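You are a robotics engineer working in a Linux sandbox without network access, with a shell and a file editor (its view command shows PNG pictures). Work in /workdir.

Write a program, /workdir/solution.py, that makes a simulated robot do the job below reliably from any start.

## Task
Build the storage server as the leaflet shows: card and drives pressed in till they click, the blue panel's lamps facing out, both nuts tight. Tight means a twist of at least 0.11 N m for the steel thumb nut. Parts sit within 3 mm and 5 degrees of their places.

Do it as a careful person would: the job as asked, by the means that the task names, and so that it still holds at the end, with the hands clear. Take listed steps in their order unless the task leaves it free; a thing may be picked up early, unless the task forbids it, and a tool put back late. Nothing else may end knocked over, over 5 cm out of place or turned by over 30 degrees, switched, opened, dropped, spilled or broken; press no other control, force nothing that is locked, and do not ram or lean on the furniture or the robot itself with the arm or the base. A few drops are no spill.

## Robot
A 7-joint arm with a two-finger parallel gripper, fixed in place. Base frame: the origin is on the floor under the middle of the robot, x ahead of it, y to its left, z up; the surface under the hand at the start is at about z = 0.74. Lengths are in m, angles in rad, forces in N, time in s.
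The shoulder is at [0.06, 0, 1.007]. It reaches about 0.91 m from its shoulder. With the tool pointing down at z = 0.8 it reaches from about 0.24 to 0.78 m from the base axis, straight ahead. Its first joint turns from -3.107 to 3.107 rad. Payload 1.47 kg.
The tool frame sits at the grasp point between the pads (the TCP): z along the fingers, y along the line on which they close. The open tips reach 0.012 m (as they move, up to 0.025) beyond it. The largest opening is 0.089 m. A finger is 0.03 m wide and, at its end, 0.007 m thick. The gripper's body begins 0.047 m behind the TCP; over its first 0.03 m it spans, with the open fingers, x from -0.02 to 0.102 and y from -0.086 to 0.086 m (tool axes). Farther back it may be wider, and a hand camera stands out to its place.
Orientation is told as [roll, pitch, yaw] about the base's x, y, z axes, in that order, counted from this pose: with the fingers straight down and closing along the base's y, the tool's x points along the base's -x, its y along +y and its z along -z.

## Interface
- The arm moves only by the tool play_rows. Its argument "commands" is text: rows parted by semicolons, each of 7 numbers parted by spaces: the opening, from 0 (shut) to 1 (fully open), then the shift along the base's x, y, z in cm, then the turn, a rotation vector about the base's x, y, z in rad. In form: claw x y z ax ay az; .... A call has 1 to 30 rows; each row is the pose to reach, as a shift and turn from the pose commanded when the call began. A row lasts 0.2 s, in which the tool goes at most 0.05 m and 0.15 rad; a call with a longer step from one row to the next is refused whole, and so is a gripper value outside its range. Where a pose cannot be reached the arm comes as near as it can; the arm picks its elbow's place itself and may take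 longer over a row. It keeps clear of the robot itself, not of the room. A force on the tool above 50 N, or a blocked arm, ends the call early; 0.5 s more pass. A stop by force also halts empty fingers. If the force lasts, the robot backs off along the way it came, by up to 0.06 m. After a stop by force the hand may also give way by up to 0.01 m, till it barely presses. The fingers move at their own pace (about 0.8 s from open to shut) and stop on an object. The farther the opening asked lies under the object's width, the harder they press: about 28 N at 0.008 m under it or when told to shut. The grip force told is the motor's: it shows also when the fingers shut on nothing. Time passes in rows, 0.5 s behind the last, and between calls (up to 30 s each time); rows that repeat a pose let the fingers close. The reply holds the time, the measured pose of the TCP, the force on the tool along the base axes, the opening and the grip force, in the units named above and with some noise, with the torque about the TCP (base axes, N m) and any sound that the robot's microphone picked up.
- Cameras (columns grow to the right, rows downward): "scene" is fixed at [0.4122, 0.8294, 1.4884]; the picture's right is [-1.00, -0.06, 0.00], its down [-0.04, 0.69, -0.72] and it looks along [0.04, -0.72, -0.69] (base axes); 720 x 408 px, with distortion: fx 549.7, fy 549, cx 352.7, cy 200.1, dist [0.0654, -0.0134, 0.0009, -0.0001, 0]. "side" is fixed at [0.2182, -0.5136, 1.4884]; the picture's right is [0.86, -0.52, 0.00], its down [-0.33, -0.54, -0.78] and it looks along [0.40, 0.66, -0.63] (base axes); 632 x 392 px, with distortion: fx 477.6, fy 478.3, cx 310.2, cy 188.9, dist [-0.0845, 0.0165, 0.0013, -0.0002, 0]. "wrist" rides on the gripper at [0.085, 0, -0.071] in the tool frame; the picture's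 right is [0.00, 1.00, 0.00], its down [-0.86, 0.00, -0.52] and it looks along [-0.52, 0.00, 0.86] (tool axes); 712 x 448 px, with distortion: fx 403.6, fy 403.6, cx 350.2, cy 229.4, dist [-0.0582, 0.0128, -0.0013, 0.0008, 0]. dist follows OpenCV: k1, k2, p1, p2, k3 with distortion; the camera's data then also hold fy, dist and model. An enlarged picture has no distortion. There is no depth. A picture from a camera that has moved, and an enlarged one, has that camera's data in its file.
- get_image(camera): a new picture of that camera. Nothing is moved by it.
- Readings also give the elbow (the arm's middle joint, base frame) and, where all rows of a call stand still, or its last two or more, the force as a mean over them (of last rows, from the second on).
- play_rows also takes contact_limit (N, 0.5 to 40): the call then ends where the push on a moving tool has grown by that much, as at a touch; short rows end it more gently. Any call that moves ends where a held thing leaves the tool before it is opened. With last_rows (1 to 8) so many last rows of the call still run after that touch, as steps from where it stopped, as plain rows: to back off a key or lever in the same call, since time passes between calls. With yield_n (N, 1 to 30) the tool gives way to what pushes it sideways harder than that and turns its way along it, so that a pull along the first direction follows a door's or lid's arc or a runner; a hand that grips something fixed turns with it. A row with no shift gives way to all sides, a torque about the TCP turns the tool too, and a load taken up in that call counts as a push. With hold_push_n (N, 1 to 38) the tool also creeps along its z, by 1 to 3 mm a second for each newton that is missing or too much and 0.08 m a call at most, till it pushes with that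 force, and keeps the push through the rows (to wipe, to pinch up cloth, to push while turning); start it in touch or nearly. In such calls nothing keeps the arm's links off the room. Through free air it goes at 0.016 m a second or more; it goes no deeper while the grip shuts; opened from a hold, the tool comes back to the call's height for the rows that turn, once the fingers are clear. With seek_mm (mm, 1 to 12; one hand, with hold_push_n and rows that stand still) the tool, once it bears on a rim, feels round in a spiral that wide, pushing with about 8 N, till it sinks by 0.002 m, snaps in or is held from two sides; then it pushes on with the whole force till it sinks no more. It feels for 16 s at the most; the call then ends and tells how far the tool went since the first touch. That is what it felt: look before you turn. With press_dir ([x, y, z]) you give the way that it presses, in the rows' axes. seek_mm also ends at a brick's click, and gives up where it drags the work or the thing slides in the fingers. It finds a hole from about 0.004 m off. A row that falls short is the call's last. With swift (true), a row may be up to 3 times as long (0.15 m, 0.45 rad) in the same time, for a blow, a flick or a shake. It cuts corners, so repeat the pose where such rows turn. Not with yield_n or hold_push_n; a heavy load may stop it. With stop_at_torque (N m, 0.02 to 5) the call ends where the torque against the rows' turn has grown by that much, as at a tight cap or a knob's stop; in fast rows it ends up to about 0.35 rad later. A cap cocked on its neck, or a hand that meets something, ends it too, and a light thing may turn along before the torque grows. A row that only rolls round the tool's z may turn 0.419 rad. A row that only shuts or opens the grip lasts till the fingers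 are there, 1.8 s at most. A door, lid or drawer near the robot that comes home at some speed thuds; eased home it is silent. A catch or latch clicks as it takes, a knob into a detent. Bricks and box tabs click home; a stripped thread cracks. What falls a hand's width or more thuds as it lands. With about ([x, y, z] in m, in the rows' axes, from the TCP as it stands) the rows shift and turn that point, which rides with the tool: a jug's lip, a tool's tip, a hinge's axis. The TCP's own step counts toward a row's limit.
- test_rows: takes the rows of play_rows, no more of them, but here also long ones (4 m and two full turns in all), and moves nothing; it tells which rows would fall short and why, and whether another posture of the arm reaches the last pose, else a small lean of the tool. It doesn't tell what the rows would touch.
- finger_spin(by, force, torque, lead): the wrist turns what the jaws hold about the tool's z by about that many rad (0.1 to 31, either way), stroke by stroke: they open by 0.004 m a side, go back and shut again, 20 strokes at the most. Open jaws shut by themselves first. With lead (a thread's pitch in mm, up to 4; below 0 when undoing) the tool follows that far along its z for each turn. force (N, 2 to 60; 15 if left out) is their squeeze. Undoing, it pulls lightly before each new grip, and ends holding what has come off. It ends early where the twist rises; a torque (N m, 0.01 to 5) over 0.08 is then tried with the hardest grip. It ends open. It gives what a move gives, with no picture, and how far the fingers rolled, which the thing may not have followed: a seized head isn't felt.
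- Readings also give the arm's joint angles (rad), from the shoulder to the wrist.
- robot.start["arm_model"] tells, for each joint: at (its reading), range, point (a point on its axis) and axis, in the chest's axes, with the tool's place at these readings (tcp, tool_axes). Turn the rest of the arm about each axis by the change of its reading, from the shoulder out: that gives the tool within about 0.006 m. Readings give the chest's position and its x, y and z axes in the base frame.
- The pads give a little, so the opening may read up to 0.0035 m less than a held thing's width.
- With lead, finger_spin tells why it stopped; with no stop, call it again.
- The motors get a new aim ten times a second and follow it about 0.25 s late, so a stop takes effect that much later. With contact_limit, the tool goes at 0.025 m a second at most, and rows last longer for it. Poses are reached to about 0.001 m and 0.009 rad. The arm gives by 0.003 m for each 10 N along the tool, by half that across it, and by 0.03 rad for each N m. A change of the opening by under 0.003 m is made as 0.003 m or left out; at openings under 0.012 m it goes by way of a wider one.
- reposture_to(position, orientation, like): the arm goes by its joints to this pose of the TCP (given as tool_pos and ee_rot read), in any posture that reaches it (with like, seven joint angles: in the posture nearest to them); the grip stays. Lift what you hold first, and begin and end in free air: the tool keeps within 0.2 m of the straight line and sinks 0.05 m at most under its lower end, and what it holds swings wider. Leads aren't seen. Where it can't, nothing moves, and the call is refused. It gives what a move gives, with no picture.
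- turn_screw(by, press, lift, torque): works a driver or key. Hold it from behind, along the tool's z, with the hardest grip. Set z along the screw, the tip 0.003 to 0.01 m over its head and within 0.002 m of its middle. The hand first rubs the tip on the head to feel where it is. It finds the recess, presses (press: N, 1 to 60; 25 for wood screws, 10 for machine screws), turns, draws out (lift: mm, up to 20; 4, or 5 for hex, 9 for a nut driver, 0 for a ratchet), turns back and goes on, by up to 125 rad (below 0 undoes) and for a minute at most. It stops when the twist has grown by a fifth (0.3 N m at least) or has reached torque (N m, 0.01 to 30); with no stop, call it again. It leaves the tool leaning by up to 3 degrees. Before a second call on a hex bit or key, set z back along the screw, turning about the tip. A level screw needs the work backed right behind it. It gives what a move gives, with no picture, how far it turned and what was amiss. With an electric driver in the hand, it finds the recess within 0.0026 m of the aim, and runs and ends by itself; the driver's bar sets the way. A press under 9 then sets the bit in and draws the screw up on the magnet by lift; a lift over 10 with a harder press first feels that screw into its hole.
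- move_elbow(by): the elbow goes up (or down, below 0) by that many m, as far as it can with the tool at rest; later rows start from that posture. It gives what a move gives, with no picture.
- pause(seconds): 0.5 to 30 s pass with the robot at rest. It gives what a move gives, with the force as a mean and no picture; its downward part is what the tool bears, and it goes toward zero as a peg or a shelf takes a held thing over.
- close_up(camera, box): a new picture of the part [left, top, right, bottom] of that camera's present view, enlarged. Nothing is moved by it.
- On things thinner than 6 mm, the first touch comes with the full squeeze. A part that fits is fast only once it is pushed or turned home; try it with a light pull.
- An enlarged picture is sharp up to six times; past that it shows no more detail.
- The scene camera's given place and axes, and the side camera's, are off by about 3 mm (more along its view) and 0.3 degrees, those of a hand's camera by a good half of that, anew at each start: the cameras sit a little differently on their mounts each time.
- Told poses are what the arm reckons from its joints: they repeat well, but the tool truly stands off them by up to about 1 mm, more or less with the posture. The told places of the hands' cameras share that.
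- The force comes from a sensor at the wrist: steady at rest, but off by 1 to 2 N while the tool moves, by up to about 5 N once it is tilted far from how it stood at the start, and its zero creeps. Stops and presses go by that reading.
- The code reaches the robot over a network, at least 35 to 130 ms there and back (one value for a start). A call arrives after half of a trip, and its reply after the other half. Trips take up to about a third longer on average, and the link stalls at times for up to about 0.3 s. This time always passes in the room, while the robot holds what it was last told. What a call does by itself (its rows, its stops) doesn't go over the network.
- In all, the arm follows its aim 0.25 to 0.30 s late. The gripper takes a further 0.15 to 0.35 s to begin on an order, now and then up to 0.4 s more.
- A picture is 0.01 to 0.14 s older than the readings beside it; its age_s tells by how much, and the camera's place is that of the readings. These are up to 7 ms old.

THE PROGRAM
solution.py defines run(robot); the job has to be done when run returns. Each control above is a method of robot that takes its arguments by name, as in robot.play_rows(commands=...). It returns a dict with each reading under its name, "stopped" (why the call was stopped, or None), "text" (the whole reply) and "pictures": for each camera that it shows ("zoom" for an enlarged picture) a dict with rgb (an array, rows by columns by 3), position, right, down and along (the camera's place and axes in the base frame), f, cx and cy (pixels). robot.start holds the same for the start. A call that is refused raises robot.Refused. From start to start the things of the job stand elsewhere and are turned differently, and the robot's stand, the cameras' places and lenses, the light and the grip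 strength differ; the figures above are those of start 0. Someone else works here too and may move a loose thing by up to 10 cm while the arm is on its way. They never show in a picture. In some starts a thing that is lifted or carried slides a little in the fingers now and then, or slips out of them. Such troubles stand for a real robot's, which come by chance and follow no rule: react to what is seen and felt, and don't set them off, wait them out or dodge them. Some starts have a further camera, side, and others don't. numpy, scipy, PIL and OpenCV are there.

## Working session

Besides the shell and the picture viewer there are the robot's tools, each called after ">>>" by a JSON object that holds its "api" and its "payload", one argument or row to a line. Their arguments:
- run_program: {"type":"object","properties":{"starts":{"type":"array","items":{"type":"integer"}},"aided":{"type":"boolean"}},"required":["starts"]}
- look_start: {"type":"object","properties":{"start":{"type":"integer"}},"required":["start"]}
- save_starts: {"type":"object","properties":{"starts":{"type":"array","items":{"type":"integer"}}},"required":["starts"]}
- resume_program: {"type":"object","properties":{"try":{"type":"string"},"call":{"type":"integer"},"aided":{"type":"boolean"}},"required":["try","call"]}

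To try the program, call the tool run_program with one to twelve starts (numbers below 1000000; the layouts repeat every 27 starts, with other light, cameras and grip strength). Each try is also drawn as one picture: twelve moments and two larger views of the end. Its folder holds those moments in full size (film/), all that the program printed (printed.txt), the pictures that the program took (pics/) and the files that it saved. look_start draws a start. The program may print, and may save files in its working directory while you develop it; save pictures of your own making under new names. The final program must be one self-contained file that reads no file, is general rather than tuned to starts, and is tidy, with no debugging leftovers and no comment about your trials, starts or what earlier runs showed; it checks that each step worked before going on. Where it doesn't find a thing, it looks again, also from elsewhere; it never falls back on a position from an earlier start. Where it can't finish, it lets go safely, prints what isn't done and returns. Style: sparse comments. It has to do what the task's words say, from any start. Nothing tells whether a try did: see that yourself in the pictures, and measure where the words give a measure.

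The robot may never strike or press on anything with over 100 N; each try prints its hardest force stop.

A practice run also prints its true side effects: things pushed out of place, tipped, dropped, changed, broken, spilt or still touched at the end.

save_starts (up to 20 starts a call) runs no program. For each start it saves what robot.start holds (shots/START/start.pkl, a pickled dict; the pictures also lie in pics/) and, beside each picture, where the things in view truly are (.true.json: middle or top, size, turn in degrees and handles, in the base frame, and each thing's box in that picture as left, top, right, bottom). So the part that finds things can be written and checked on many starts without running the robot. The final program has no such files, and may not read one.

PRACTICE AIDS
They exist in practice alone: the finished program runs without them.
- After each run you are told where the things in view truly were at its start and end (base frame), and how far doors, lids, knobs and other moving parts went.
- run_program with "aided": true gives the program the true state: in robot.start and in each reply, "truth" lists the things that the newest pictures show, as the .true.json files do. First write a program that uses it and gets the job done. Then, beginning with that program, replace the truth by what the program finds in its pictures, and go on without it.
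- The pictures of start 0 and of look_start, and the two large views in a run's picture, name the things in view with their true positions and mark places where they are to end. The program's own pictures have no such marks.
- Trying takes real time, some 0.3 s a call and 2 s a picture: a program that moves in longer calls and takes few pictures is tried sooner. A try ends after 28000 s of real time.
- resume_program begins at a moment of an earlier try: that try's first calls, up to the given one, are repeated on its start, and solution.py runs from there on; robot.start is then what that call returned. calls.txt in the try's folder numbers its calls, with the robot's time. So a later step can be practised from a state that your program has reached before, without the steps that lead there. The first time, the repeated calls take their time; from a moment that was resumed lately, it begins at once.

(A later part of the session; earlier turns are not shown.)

>>> {"api": "run_program", "payload": {
  "starts": [282,283,284,285,286,287,288,289,290,291,292,293]
}}

```text
start 282: the program ran to its end; ended at 1608 s after 590 calls; force stops 0; side effects: none; picture: runs/057_start282/film.png
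truly, at the start (base frame, m): server frame middle [0.741, 0.057, 0.807], turned 90.0 degrees; server fan middle [0.746, 0.285, 0.788], turned -90.0 degrees; dust screen middle [0.746, 0.191, 0.796], turned -90.0 degrees; drive comb middle [0.624, -0.047, 0.748], turned -174.0 degrees; front panel middle [0.679, -0.231, 0.803], turned -85.0 degrees; vented panel middle [0.716, -0.228, 0.803], turned -85.0 degrees; side panel middle [0.753, -0.225, 0.803], turned -85.0 degrees; side panel middle [0.789, -0.221, 0.803], turned -85.0 degrees; server lid middle [0.485, -0.134, 0.754], turned 2.0 degrees; hard drive middle [0.646, 0.304, 0.798], turned -90.0 degrees; hard drive middle [0.646, 0.26, 0.798], turned -90.0 degrees; hard drive middle [0.646, 0.216, 0.798], turned -90.0 degrees; hard drive middle [0.647, 0.172, 0.798], turned -90.0 degrees; controller card middle [0.553, 0.238, 0.777], turned -90.0 degrees; steel thumb nut middle [0.598, 0.109, 0.747], turned -118.0 degrees; steel thumb nut middle [0.629, 0.028, 0.747], turned -121.0 degrees
truly, at the end (base frame, m): server frame middle [0.646, 0.056, 0.807], turned 90.0 degrees; server fan middle [0.599, 0.056, 0.792], turned 89.0 degrees; dust screen middle [0.58, 0.057, 0.8], turned 89.0 degrees; drive comb middle [0.652, 0.055, 0.854], turned -91.0 degrees; front panel middle [0.725, 0.055, 0.807], turned 90.0 degrees; vented panel middle [0.568, 0.056, 0.807], turned 89.0 degrees; side panel middle [0.647, 0.116, 0.807], turned -1.0 degrees; side panel middle [0.646, -0.004, 0.807], turned 179.0 degrees; server lid middle [0.646, 0.057, 0.878], turned 90.0 degrees; hard drive middle [0.653, 0.092, 0.806], turned 89.0 degrees; hard drive middle [0.652, 0.068, 0.806], turned 89.0 degrees; hard drive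 middle [0.652, 0.044, 0.806], turned 89.0 degrees; hard drive middle [0.652, 0.02, 0.806], turned 89.0 degrees; controller card middle [0.71, 0.056, 0.784], turned 89.0 degrees; steel thumb nut middle [0.569, 0.117, 0.874], turned -52.0 degrees; steel thumb nut middle [0.724, -0.005, 0.874], turned 131.0 degrees
the comb slipped out of the fingers
the lid slipped out of the fingers
missed the nut
looking for the nut
the server is built

start 283: the program ran to its end; ended at 1243 s after 454 calls; force stops 0; side effects: none; picture: runs/057_start283/film.png
truly, at the start (base frame, m): server frame middle [0.665, 0.135, 0.807], turned 59.0 degrees; server fan middle [0.718, 0.403, 0.788], turned -88.0 degrees; dust screen middle [0.722, 0.309, 0.796], turned -88.0 degrees; drive comb middle [0.426, 0.183, 0.748], turned -168.0 degrees; front panel middle [0.65, -0.069, 0.803], turned -91.0 degrees; vented panel middle [0.687, -0.07, 0.803], turned -91.0 degrees; side panel middle [0.724, -0.07, 0.803], turned -91.0 degrees; side panel middle [0.761, -0.07, 0.803], turned -91.0 degrees; server lid middle [0.538, -0.075, 0.754], turned 2.0 degrees; hard drive middle [0.618, 0.418, 0.798], turned -88.0 degrees; hard drive middle [0.619, 0.375, 0.798], turned -88.0 degrees; hard drive middle [0.621, 0.331, 0.798], turned -88.0 degrees; hard drive middle [0.622, 0.287, 0.798], turned -88.0 degrees; controller card middle [0.526, 0.349, 0.777], turned -88.0 degrees; steel thumb nut middle [0.408, 0.252, 0.747], turned 99.0 degrees; steel thumb nut middle [0.419, 0.073, 0.747], turned -123.0 degrees
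truly, at the end (base frame, m): server frame middle [0.656, 0.136, 0.807], turned 59.0 degrees; server fan middle [0.615, 0.16, 0.792], turned 59.0 degrees; dust screen middle [0.599, 0.17, 0.8], turned 59.0 degrees; drive comb middle [0.661, 0.134, 0.854], turned -121.0 degrees; front panel middle [0.723, 0.096, 0.807], turned 59.0 degrees; vented panel middle [0.588, 0.176, 0.807], turned 59.0 degrees; side panel middle [0.687, 0.188, 0.807], turned 149.0 degrees; side panel middle [0.624, 0.085, 0.807], turned 149.0 degrees; server lid middle [0.656, 0.136, 0.878], turned 59.0 degrees; hard drive middle [0.679, 0.164, 0.806], turned 59.0 degrees; hard drive middle [0.667, 0.144, 0.806], turned 59.0 degrees; hard drive middle [0.655, 0.123, 0.806], turned 59.0 degrees; hard drive middle [0.642, 0.103, 0.806], turned 59.0 degrees; controller card middle [0.71, 0.104, 0.784], turned 59.0 degrees; steel thumb nut middle [0.619, 0.228, 0.874], turned 163.0 degrees; steel thumb nut middle [0.692, 0.045, 0.874], turned -61.0 degrees
the server is built

start 284: the program ran to its end; ended at 1302 s after 476 calls; force stops 0; side effects: none; picture: runs/057_start284/film.png
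truly, at the start (base frame, m): server frame middle [0.664, 0.158, 0.807], turned -86.0 degrees; server fan middle [0.73, 0.405, 0.788], turned -88.0 degrees; dust screen middle [0.734, 0.311, 0.796], turned -88.0 degrees; drive comb middle [0.38, 0.239, 0.748], turned -81.0 degrees; front panel middle [0.64, -0.076, 0.803], turned -94.0 degrees; vented panel middle [0.677, -0.079, 0.803], turned -94.0 degrees; side panel middle [0.713, -0.082, 0.803], turned -94.0 degrees; side panel middle [0.75, -0.084, 0.803], turned -94.0 degrees; server lid middle [0.512, -0.088, 0.754], turned 179.0 degrees; hard drive middle [0.629, 0.42, 0.798], turned -88.0 degrees; hard drive middle [0.631, 0.376, 0.798], turned -88.0 degrees; hard drive middle [0.633, 0.332, 0.798], turned -88.0 degrees; hard drive middle [0.635, 0.288, 0.798], turned -88.0 degrees; controller card middle [0.538, 0.35, 0.777], turned -88.0 degrees; steel thumb nut middle [0.559, 0.057, 0.747], turned -85.0 degrees; steel thumb nut middle [0.916, -0.06, 0.747], turned 158.0 degrees
truly, at the end (base frame, m): server frame middle [0.629, 0.159, 0.807], turned -86.0 degrees; server fan middle [0.676, 0.162, 0.792], turned -86.0 degrees; dust screen middle [0.695, 0.164, 0.8], turned -86.0 degrees; drive comb middle [0.624, 0.159, 0.854], turned 94.0 degrees; front panel middle [0.552, 0.155, 0.807], turned -86.0 degrees; vented panel middle [0.708, 0.164, 0.807], turned -86.0 degrees; side panel middle [0.634, 0.099, 0.807], turned -176.0 degrees; side panel middle [0.625, 0.219, 0.807], turned -176.0 degrees; server lid middle [0.63, 0.159, 0.878], turned -87.0 degrees; hard drive middle [0.626, 0.123, 0.806], turned -86.0 degrees; hard drive middle [0.624, 0.147, 0.806], turned -87.0 degrees; hard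 drive middle [0.623, 0.171, 0.806], turned -87.0 degrees; hard drive middle [0.621, 0.195, 0.806], turned -86.0 degrees; controller card middle [0.567, 0.155, 0.784], turned -87.0 degrees; steel thumb nut middle [0.548, 0.214, 0.874], turned 14.0 degrees; steel thumb nut middle [0.711, 0.104, 0.874], turned -66.0 degrees
the server is built

start 285: the program ran to its end; ended at 1212 s after 452 calls; force stops 0; side effects: none; picture: runs/057_start285/film.png
truly, at the start (base frame, m): server frame middle [0.598, 0.158, 0.807], turned -95.0 degrees; server fan middle [0.73, 0.421, 0.788], turned -89.0 degrees; dust screen middle [0.732, 0.327, 0.796], turned -89.0 degrees; drive comb middle [0.355, 0.104, 0.748], turned -49.0 degrees; front panel middle [0.624, -0.068, 0.803], turned -95.0 degrees; vented panel middle [0.661, -0.071, 0.803], turned -95.0 degrees; side panel middle [0.698, -0.074, 0.803], turned -95.0 degrees; side panel middle [0.735, -0.078, 0.803], turned -95.0 degrees; server lid middle [0.435, -0.066, 0.754], turned 95.0 degrees; hard drive middle [0.63, 0.438, 0.798], turned -89.0 degrees; hard drive middle [0.631, 0.394, 0.798], turned -89.0 degrees; hard drive middle [0.631, 0.35, 0.798], turned -89.0 degrees; hard drive middle [0.632, 0.306, 0.798], turned -89.0 degrees; controller card middle [0.537, 0.371, 0.777], turned -89.0 degrees; steel thumb nut middle [0.448, 0.045, 0.747], turned -62.0 degrees; steel thumb nut middle [0.71, 0.054, 0.747], turned 58.0 degrees
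truly, at the end (base frame, m): server frame middle [0.598, 0.158, 0.807], turned -95.0 degrees; server fan middle [0.644, 0.154, 0.792], turned -94.0 degrees; dust screen middle [0.663, 0.152, 0.8], turned -94.0 degrees; drive comb middle [0.591, 0.158, 0.854], turned 85.0 degrees; front panel middle [0.52, 0.164, 0.807], turned -95.0 degrees; vented panel middle [0.675, 0.152, 0.807], turned -95.0 degrees; side panel middle [0.593, 0.098, 0.807], turned 175.0 degrees; side panel middle [0.602, 0.217, 0.807], turned 176.0 degrees; server lid middle [0.598, 0.158, 0.878], turned 86.0 degrees; hard drive middle [0.589, 0.122, 0.806], turned -95.0 degrees; hard drive middle [0.591, 0.146, 0.806], turned -95.0 degrees; hard drive middle [0.593, 0.17, 0.806], turned -95.0 degrees; hard drive middle [0.594, 0.194, 0.806], turned -95.0 degrees; controller card middle [0.535, 0.163, 0.784], turned -94.0 degrees; steel thumb nut middle [0.525, 0.224, 0.874], turned 15.0 degrees; steel thumb nut middle [0.671, 0.092, 0.874], turned 136.0 degrees
the fan sticks; trying again
the fan sticks; trying again
the server is built

start 286: the program ran to its end; ended at 1283 s after 469 calls; force stops 0; side effects: none; picture: runs/057_start286/film.png
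truly, at the start (base frame, m): server frame middle [0.598, 0.134, 0.807], turned 1.0 degrees; server fan middle [0.697, 0.408, 0.788], turned -82.0 degrees; dust screen middle [0.71, 0.315, 0.796], turned -82.0 degrees; drive comb middle [0.342, 0.161, 0.748], turned 142.0 degrees; front panel middle [0.654, -0.099, 0.803], turned -91.0 degrees; vented panel middle [0.691, -0.1, 0.803], turned -91.0 degrees; side panel middle [0.728, -0.1, 0.803], turned -91.0 degrees; side panel middle [0.765, -0.101, 0.803], turned -91.0 degrees; server lid middle [0.45, -0.073, 0.754], turned -172.0 degrees; hard drive middle [0.595, 0.413, 0.798], turned -82.0 degrees; hard drive middle [0.601, 0.37, 0.798], turned -82.0 degrees; hard drive middle [0.607, 0.326, 0.798], turned -82.0 degrees; hard drive middle [0.613, 0.283, 0.798], turned -82.0 degrees; controller card middle [0.511, 0.335, 0.777], turned -82.0 degrees; steel thumb nut middle [0.437, 0.253, 0.747], turned 48.0 degrees; steel thumb nut middle [0.447, 0.308, 0.747], turned -61.0 degrees
truly, at the end (base frame, m): server frame middle [0.598, 0.134, 0.807], turned 1.0 degrees; server fan middle [0.596, 0.181, 0.792], turned 1.0 degrees; dust screen middle [0.596, 0.2, 0.8], turned 1.0 degrees; drive comb middle [0.598, 0.128, 0.854], turned -179.0 degrees; front panel middle [0.599, 0.056, 0.807], turned 1.0 degrees; vented panel middle [0.597, 0.213, 0.807], turned 1.0 degrees; side panel middle [0.657, 0.136, 0.807], turned 91.0 degrees; side panel middle [0.538, 0.133, 0.807], turned -89.0 degrees; server lid middle [0.598, 0.135, 0.878], turned -179.0 degrees; hard drive middle [0.634, 0.129, 0.806], turned 1.0 degrees; hard drive middle [0.61, 0.128, 0.806], turned 1.0 degrees; hard drive middle [0.586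, 0.128, 0.806], turned 1.0 degrees; hard drive middle [0.562, 0.128, 0.806], turned 1.0 degrees; controller card middle [0.599, 0.071, 0.784], turned 1.0 degrees; steel thumb nut middle [0.539, 0.055, 0.874], turned 109.0 degrees; steel thumb nut middle [0.656, 0.213, 0.874], turned -45.0 degrees
looking for the comb
the server is built

start 287: the program ran to its end; ended at 1471 s after 537 calls; force stops 0; side effects: none; picture: runs/057_start287/film.png
truly, at the start (base frame, m): server frame middle [0.661, 0.209, 0.807], turned 94.0 degrees; server fan middle [0.634, 0.477, 0.788], turned -90.0 degrees; dust screen middle [0.635, 0.383, 0.796], turned -90.0 degrees; drive comb middle [0.387, 0.182, 0.748], turned -112.0 degrees; front panel middle [0.593, -0.001, 0.803], turned -86.0 degrees; vented panel middle [0.63, 0.002, 0.803], turned -86.0 degrees; side panel middle [0.667, 0.005, 0.803], turned -86.0 degrees; side panel middle [0.704, 0.008, 0.803], turned -86.0 degrees; server lid middle [0.415, -0.047, 0.754], turned 98.0 degrees; hard drive middle [0.534, 0.495, 0.798], turned -90.0 degrees; hard drive middle [0.534, 0.451, 0.798], turned -90.0 degrees; hard drive middle [0.534, 0.407, 0.798], turned -90.0 degrees; hard drive middle [0.535, 0.363, 0.798], turned -90.0 degrees; controller card middle [0.441, 0.429, 0.777], turned -90.0 degrees; steel thumb nut middle [0.514, 0.206, 0.747], turned 28.0 degrees; steel thumb nut middle [0.543, 0.307, 0.747], turned 95.0 degrees
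truly, at the end (base frame, m): server frame middle [0.618, 0.204, 0.807], turned 94.0 degrees; server fan middle [0.571, 0.201, 0.792], turned 94.0 degrees; dust screen middle [0.552, 0.2, 0.8], turned 94.0 degrees; drive comb middle [0.624, 0.205, 0.854], turned -86.0 degrees; front panel middle [0.696, 0.209, 0.807], turned 94.0 degrees; vented panel middle [0.54, 0.199, 0.807], turned 94.0 degrees; side panel middle [0.615, 0.264, 0.807], turned -176.0 degrees; side panel middle [0.621, 0.145, 0.807], turned -176.0 degrees; server lid middle [0.618, 0.204, 0.878], turned 94.0 degrees; hard drive middle [0.622, 0.24, 0.806], turned 94.0 degrees; hard drive middle [0.623, 0.217, 0.806], turned 94.0 degrees; hard drive middle [0.625, 0.193, 0.806], turned 94.0 degrees; hard drive middle [0.626, 0.169, 0.806], turned 94.0 degrees; controller card middle [0.681, 0.208, 0.784], turned 94.0 degrees; steel thumb nut middle [0.536, 0.259, 0.874], turned 81.0 degrees; steel thumb nut middle [0.7, 0.149, 0.874], turned 133.0 degrees
looking for the nut
the drive slipped out of the fingers
the drive slipped out of the fingers
the server is built

start 288: the program ran to its end; ended at 1444 s after 557 calls; force stops 0; side effects: none; picture: runs/057_start288/film.png
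truly, at the start (base frame, m): server frame middle [0.619, 0.157, 0.807], turned -83.0 degrees; server fan middle [0.719, 0.396, 0.788], turned -91.0 degrees; dust screen middle [0.717, 0.302, 0.796], turned -91.0 degrees; drive comb middle [0.446, 0.141, 0.748], turned 33.0 degrees; front panel middle [0.662, -0.065, 0.803], turned -90.0 degrees; vented panel middle [0.699, -0.065, 0.803], turned -90.0 degrees; side panel middle [0.736, -0.065, 0.803], turned -90.0 degrees; side panel middle [0.773, -0.065, 0.803], turned -90.0 degrees; server lid middle [0.477, -0.051, 0.754], turned 130.0 degrees; hard drive middle [0.62, 0.417, 0.798], turned -91.0 degrees; hard drive middle [0.619, 0.373, 0.798], turned -91.0 degrees; hard drive middle [0.618, 0.329, 0.798], turned -91.0 degrees; hard drive middle [0.617, 0.285, 0.798], turned -91.0 degrees; controller card middle [0.525, 0.352, 0.777], turned -91.0 degrees; steel thumb nut middle [0.458, 0.31, 0.747], turned 87.0 degrees; steel thumb nut middle [0.43, 0.219, 0.747], turned -163.0 degrees
truly, at the end (base frame, m): server frame middle [0.619, 0.157, 0.807], turned -83.0 degrees; server fan middle [0.665, 0.162, 0.792], turned -83.0 degrees; dust screen middle [0.684, 0.165, 0.8], turned -83.0 degrees; drive comb middle [0.613, 0.157, 0.854], turned 97.0 degrees; front panel middle [0.541, 0.149, 0.807], turned -83.0 degrees; vented panel middle [0.697, 0.166, 0.807], turned -83.0 degrees; side panel middle [0.626, 0.098, 0.807], turned -173.0 degrees; side panel middle [0.611, 0.217, 0.807], turned -173.0 degrees; server lid middle [0.619, 0.156, 0.878], turned 97.0 degrees; hard drive middle [0.617, 0.121, 0.806], turned -83.0 degrees; hard drive middle [0.614, 0.145, 0.806], turned -83.0 degrees; hard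 drive middle [0.611, 0.168, 0.806], turned -83.0 degrees; hard drive middle [0.608, 0.192, 0.806], turned -83.0 degrees; controller card middle [0.556, 0.15, 0.784], turned -83.0 degrees; steel thumb nut middle [0.703, 0.106, 0.874], turned -106.0 degrees; steel thumb nut middle [0.534, 0.208, 0.874], turned -40.0 degrees
the nut slipped out of the fingers
the drive sticks; trying again
the lid slipped out of the fingers
the nut slipped out of the fingers
the server is built

start 289: the program ran to its end; ended at 1947 s after 594 calls; force stops 0; side effects: none; picture: runs/057_start289/film.png
truly, at the start (base frame, m): server frame middle [0.602, 0.19, 0.807], turned -100.0 degrees; server fan middle [0.682, 0.479, 0.788], turned -87.0 degrees; dust screen middle [0.687, 0.385, 0.796], turned -87.0 degrees; drive comb middle [0.388, 0.2, 0.748], turned -140.0 degrees; front panel middle [0.654, -0.024, 0.803], turned -88.0 degrees; vented panel middle [0.691, -0.023, 0.803], turned -88.0 degrees; side panel middle [0.728, -0.021, 0.803], turned -88.0 degrees; side panel middle [0.765, -0.02, 0.803], turned -88.0 degrees; server lid middle [0.43, -0.043, 0.754], turned 89.0 degrees; hard drive middle [0.581, 0.492, 0.798], turned -87.0 degrees; hard drive middle [0.583, 0.448, 0.798], turned -87.0 degrees; hard drive middle [0.586, 0.404, 0.798], turned -87.0 degrees; hard drive middle [0.588, 0.36, 0.798], turned -87.0 degrees; controller card middle [0.491, 0.421, 0.777], turned -87.0 degrees; steel thumb nut middle [0.434, 0.378, 0.747], turned 28.0 degrees; steel thumb nut middle [0.555, 0.002, 0.747], turned -159.0 degrees
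truly, at the end (base frame, m): server frame middle [0.601, 0.191, 0.807], turned -100.0 degrees; server fan middle [0.647, 0.183, 0.792], turned -100.0 degrees; dust screen middle [0.666, 0.179, 0.8], turned -100.0 degrees; drive comb middle [0.594, 0.192, 0.854], turned -100.0 degrees; front panel middle [0.524, 0.204, 0.807], turned -100.0 degrees; vented panel middle [0.677, 0.178, 0.807], turned -100.0 degrees; side panel middle [0.591, 0.131, 0.807], turned 170.0 degrees; side panel middle [0.611, 0.25, 0.807], turned 170.0 degrees; server lid middle [0.602, 0.191, 0.878], turned 80.0 degrees; hard drive middle [0.589, 0.156, 0.806], turned -100.0 degrees; hard drive middle [0.593, 0.18, 0.806], turned -100.0 degrees; hard drive middle [0.597, 0.204, 0.806], turned -100.0 degrees; hard drive middle [0.601, 0.227, 0.806], turned -100.0 degrees; controller card middle [0.539, 0.201, 0.784], turned -100.0 degrees; steel thumb nut middle [0.534, 0.263, 0.874], turned 61.0 degrees; steel thumb nut middle [0.668, 0.118, 0.874], turned -115.0 degrees
the nut is not fully home
the server is built

start 290: the program ran to its end; ended at 1230 s after 462 calls; force stops 0; side effects: none; picture: runs/057_start290/film.png
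truly, at the start (base frame, m): server frame middle [0.209, -0.576, 0.807], turned 173.0 degrees; server fan middle [0.466, -0.677, 0.788], turned -176.0 degrees; dust screen middle [0.372, -0.684, 0.796], turned -176.0 degrees; drive comb middle [0.314, -0.356, 0.748], turned 154.0 degrees; front panel middle [-0.015, -0.612, 0.803], turned 180.0 degrees; vented panel middle [-0.015, -0.649, 0.803], turned 180.0 degrees; side panel middle [-0.015, -0.686, 0.803], turned -180.0 degrees; side panel middle [-0.015, -0.723, 0.803], turned 180.0 degrees; server lid middle [0.013, -0.468, 0.754], turned -96.0 degrees; hard drive middle [0.477, -0.576, 0.798], turned -176.0 degrees; hard drive middle [0.433, -0.579, 0.798], turned -176.0 degrees; hard drive middle [0.389, -0.583, 0.798], turned -176.0 degrees; hard drive middle [0.345, -0.586, 0.798], turned -176.0 degrees; controller card middle [0.404, -0.488, 0.777], turned -176.0 degrees; steel thumb nut middle [0.135, -0.406, 0.747], turned -170.0 degrees; steel thumb nut middle [0.099, -0.627, 0.747], turned -145.0 degrees
truly, at the end (base frame, m): server frame middle [0.209, -0.576, 0.807], turned 173.0 degrees; server fan middle [0.203, -0.622, 0.792], turned 173.0 degrees; dust screen middle [0.202, -0.641, 0.8], turned 174.0 degrees; drive comb middle [0.21, -0.57, 0.854], turned 174.0 degrees; front panel middle [0.218, -0.498, 0.807], turned 173.0 degrees; vented panel middle [0.2, -0.653, 0.807], turned 173.0 degrees; side panel middle [0.149, -0.569, 0.807], turned 83.0 degrees; side panel middle [0.268, -0.583, 0.807], turned 83.0 degrees; server lid middle [0.208, -0.576, 0.878], turned 173.0 degrees; hard drive middle [0.174, -0.566, 0.806], turned 173.0 degrees; hard drive middle [0.198, -0.568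, 0.806], turned 174.0 degrees; hard drive middle [0.221, -0.571, 0.806], turned 173.0 degrees; hard drive middle [0.245, -0.574, 0.806], turned 173.0 degrees; controller card middle [0.216, -0.513, 0.784], turned 174.0 degrees; steel thumb nut middle [0.277, -0.505, 0.874], turned -112.0 degrees; steel thumb nut middle [0.14, -0.646, 0.874], turned -62.0 degrees
the drive sticks; trying again
the server is built

start 291: the program ran to its end; ended at 4021 s after 1222 calls; force stops 0; side effects: rig network tipped; rig network was pushed out of place; picture: runs/057_start291/film.png
truly, at the start (base frame, m): server frame middle [0.705, 0.087, 0.807], turned -83.0 degrees; server fan middle [0.703, 0.357, 0.788], turned -81.0 degrees; dust screen middle [0.717, 0.264, 0.796], turned -81.0 degrees; drive comb middle [0.48, 0.06, 0.748], turned 8.0 degrees; front panel middle [0.702, -0.126, 0.803], turned -90.0 degrees; vented panel middle [0.739, -0.126, 0.803], turned -90.0 degrees; side panel middle [0.776, -0.126, 0.803], turned -90.0 degrees; side panel middle [0.813, -0.126, 0.803], turned -90.0 degrees; server lid middle [0.584, -0.101, 0.754], turned 6.0 degrees; hard drive middle [0.601, 0.361, 0.798], turned -81.0 degrees; hard drive middle [0.608, 0.317, 0.798], turned -81.0 degrees; hard drive middle [0.614, 0.274, 0.798], turned -81.0 degrees; hard drive middle [0.621, 0.23, 0.798], turned -81.0 degrees; controller card middle [0.518, 0.281, 0.777], turned -81.0 degrees; steel thumb nut middle [0.573, 0.044, 0.747], turned 61.0 degrees; steel thumb nut middle [0.528, 0.107, 0.747], turned -86.0 degrees
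truly, at the end (base frame, m): server frame middle [0.642, 0.095, 0.807], turned -84.0 degrees; server fan middle [0.689, 0.1, 0.792], turned -84.0 degrees; dust screen middle [0.707, 0.102, 0.8], turned -84.0 degrees; drive comb middle [0.636, 0.094, 0.854], turned -84.0 degrees; front panel middle [0.565, 0.086, 0.807], turned -84.0 degrees; vented panel middle [0.72, 0.103, 0.807], turned -83.0 degrees; side panel middle [0.648, 0.035, 0.807], turned -174.0 degrees; side panel middle [0.636, 0.154, 0.807], turned -174.0 degrees; server lid middle [0.642, 0.095, 0.878], turned 96.0 degrees; hard drive middle [0.64, 0.058, 0.806], turned -83.0 degrees; hard drive middle [0.637, 0.082, 0.806], turned -84.0 degrees; hard drive middle [0.635, 0.106, 0.806], turned -84.0 degrees; hard drive middle [0.632, 0.13, 0.806], turned -83.0 degrees; controller card middle [0.58, 0.088, 0.784], turned -83.0 degrees; steel thumb nut middle [0.726, 0.044, 0.874], turned -18.0 degrees; steel thumb nut middle [0.558, 0.146, 0.874], turned 52.0 degrees
the nut is not fully home
missed the nut
missed the nut
the nut could not be brought to a free spot
the nut is not fully home
missed the nut
missed the nut
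missed the nut
the nut could not be brought to a free spot
the nut is not fully home
the server is built

start 292: the program ran to its end; ended at 1504 s after 567 calls; force stops 0; side effects: none; picture: runs/057_start292/film.png
truly, at the start (base frame, m): server frame middle [0.217, -0.586, 0.807], turned 1.0 degrees; server fan middle [0.461, -0.653, 0.788], turned -176.0 degrees; dust screen middle [0.368, -0.66, 0.796], turned -176.0 degrees; drive comb middle [0.107, -0.541, 0.748], turned -92.0 degrees; front panel middle [-0.015, -0.612, 0.803], turned -180.0 degrees; vented panel middle [-0.015, -0.649, 0.803], turned -180.0 degrees; side panel middle [-0.015, -0.686, 0.803], turned -180.0 degrees; side panel middle [-0.015, -0.723, 0.803], turned -180.0 degrees; server lid middle [-0.027, -0.474, 0.754], turned 84.0 degrees; hard drive middle [0.473, -0.552, 0.798], turned -176.0 degrees; hard drive middle [0.429, -0.556, 0.798], turned -176.0 degrees; hard drive middle [0.385, -0.559, 0.798], turned -176.0 degrees; hard drive middle [0.341, -0.562, 0.798], turned -176.0 degrees; controller card middle [0.4, -0.464, 0.777], turned -176.0 degrees; steel thumb nut middle [0.198, -0.459, 0.747], turned 133.0 degrees; steel thumb nut middle [0.218, -0.349, 0.747], turned 15.0 degrees
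truly, at the end (base frame, m): server frame middle [0.216, -0.572, 0.807], turned 0.0 degrees; server fan middle [0.216, -0.525, 0.792], turned 0.0 degrees; dust screen middle [0.215, -0.506, 0.8], turned 0.0 degrees; drive comb middle [0.216, -0.578, 0.854], turned -180.0 degrees; front panel middle [0.216, -0.65, 0.807], turned 0.0 degrees; vented panel middle [0.215, -0.494, 0.807], turned 0.0 degrees; side panel middle [0.276, -0.571, 0.807], turned 90.0 degrees; side panel middle [0.156, -0.572, 0.807], turned 90.0 degrees; server lid middle [0.216, -0.572, 0.878], turned 0.0 degrees; hard drive middle [0.252, -0.577, 0.806], turned 0.0 degrees; hard drive middle [0.228, -0.577, 0.806], turned 0.0 degrees; hard drive middle [0.204, -0.578, 0.806], turned 0.0 degrees; hard drive middle [0.18, -0.578, 0.806], turned 0.0 degrees; controller card middle [0.216, -0.635, 0.784], turned 0.0 degrees; steel thumb nut middle [0.275, -0.493, 0.874], turned 40.0 degrees; steel thumb nut middle [0.156, -0.65, 0.874], turned 54.0 degrees
the lid sticks; trying again
the lid slipped out of the fingers
the server is built

start 293: the program ran to its end; ended at 1380 s after 518 calls; force stops 0; side effects: none; picture: runs/057_start293/film.png
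truly, at the start (base frame, m): server frame middle [0.688, 0.137, 0.807], turned -3.0 degrees; server fan middle [0.696, 0.406, 0.788], turned -88.0 degrees; dust screen middle [0.699, 0.312, 0.796], turned -88.0 degrees; drive comb middle [0.533, 0.21, 0.748], turned 16.0 degrees; front panel middle [0.623, -0.096, 0.803], turned -89.0 degrees; vented panel middle [0.66, -0.095, 0.803], turned -89.0 degrees; side panel middle [0.697, -0.094, 0.803], turned -89.0 degrees; side panel middle [0.734, -0.093, 0.803], turned -89.0 degrees; server lid middle [0.377, -0.035, 0.754], turned -86.0 degrees; hard drive middle [0.595, 0.421, 0.798], turned -88.0 degrees; hard drive middle [0.596, 0.377, 0.798], turned -88.0 degrees; hard drive middle [0.598, 0.333, 0.798], turned -88.0 degrees; hard drive middle [0.6, 0.289, 0.798], turned -88.0 degrees; controller card middle [0.504, 0.352, 0.777], turned -88.0 degrees; steel thumb nut middle [0.473, 0.098, 0.747], turned 31.0 degrees; steel thumb nut middle [0.564, 0.063, 0.747], turned 106.0 degrees
truly, at the end (base frame, m): server frame middle [0.659, 0.122, 0.807], turned -4.0 degrees; server fan middle [0.662, 0.169, 0.792], turned -4.0 degrees; dust screen middle [0.663, 0.188, 0.8], turned -4.0 degrees; drive comb middle [0.658, 0.116, 0.854], turned -4.0 degrees; front panel middle [0.654, 0.044, 0.807], turned -4.0 degrees; vented panel middle [0.664, 0.2, 0.807], turned -4.0 degrees; side panel middle [0.719, 0.118, 0.807], turned -94.0 degrees; side panel middle [0.599, 0.127, 0.807], turned 86.0 degrees; server lid middle [0.659, 0.122, 0.878], turned -4.0 degrees; hard drive middle [0.694, 0.114, 0.806], turned -4.0 degrees; hard drive middle [0.67, 0.115, 0.806], turned -4.0 degrees; hard drive middle [0.646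, 0.117, 0.806], turned -4.0 degrees; hard drive middle [0.622, 0.119, 0.806], turned -4.0 degrees; controller card middle [0.655, 0.059, 0.784], turned -4.0 degrees; steel thumb nut middle [0.724, 0.196, 0.874], turned 106.0 degrees; steel thumb nut middle [0.594, 0.048, 0.874], turned -113.0 degrees
the nut slipped out of the fingers
the server is built
```

View /workdir/runs/057_start291/film.png

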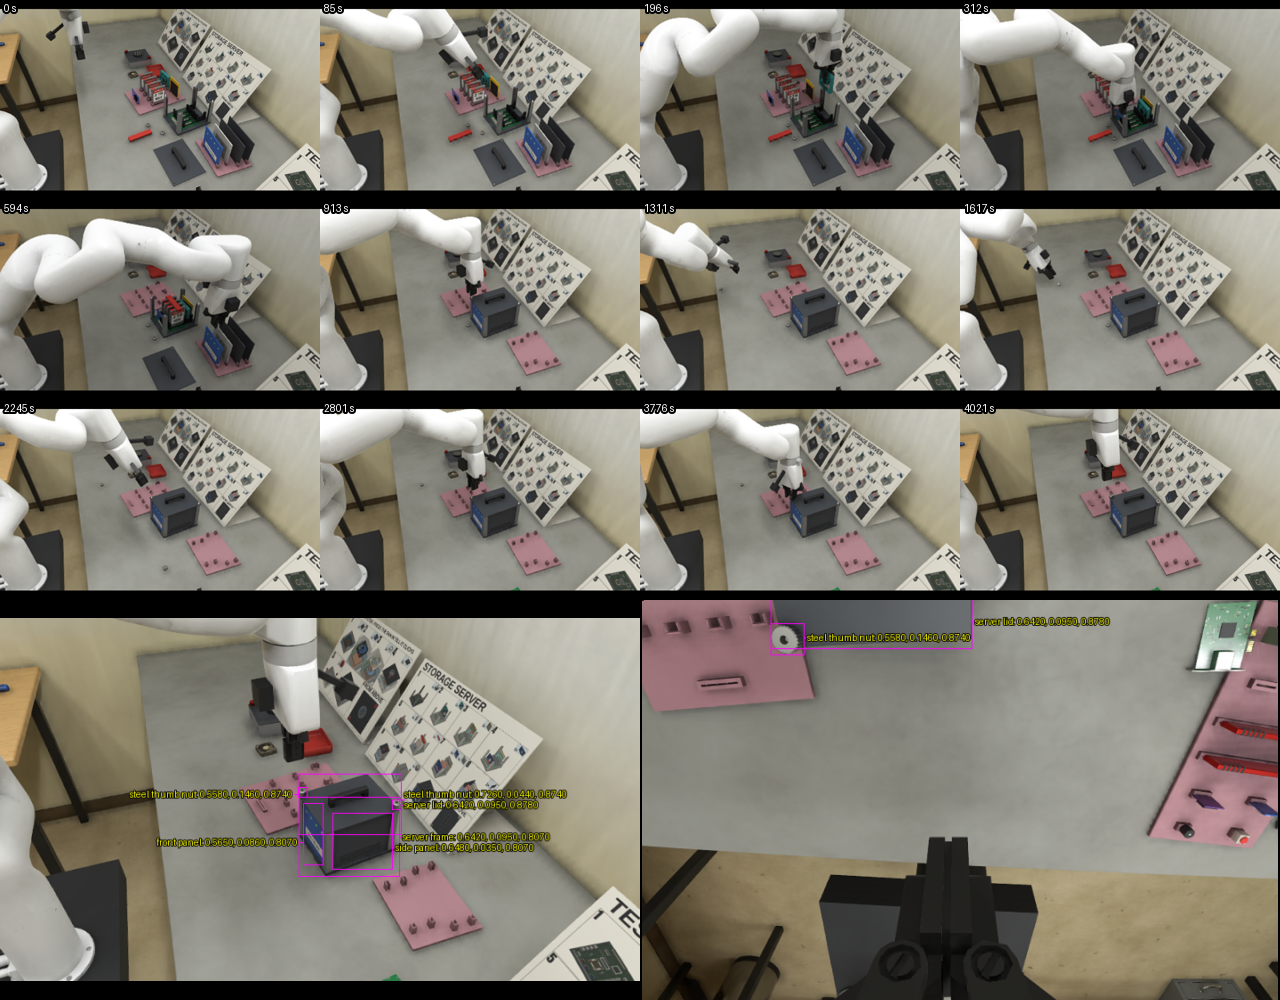

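```bash
cd /workdir/runs/057_start291; ls; cat printed.txt; wc -l calls.txt; ls pics | wc -l; ls film; cut -c1-200 calls.txt | sed -n 1,5p
```

```text
calls.txt
film
film.png
pics
printed.txt
solution.py
the nut is not fully home
missed the nut
missed the nut
the nut could not be brought to a free spot
the nut is not fully home
missed the nut
missed the nut
missed the nut
the nut could not be brought to a free spot
the nut is not fully home
the server is built
1222 calls.txt
526
00_0s.png
01_85s.png
02_196s.png
03_312s.png
04_594s.png
05_913s.png
06_1311s.png
07_1617s.png
08_2245s.png
09_2801s.png
10_3776s.png
11_4021s.png
1 0.9 s play_rows
2 1.7 s play_rows
3 4.9 s reposture_to
4 7.4 s play_rows
5 7.5 s get_image
```

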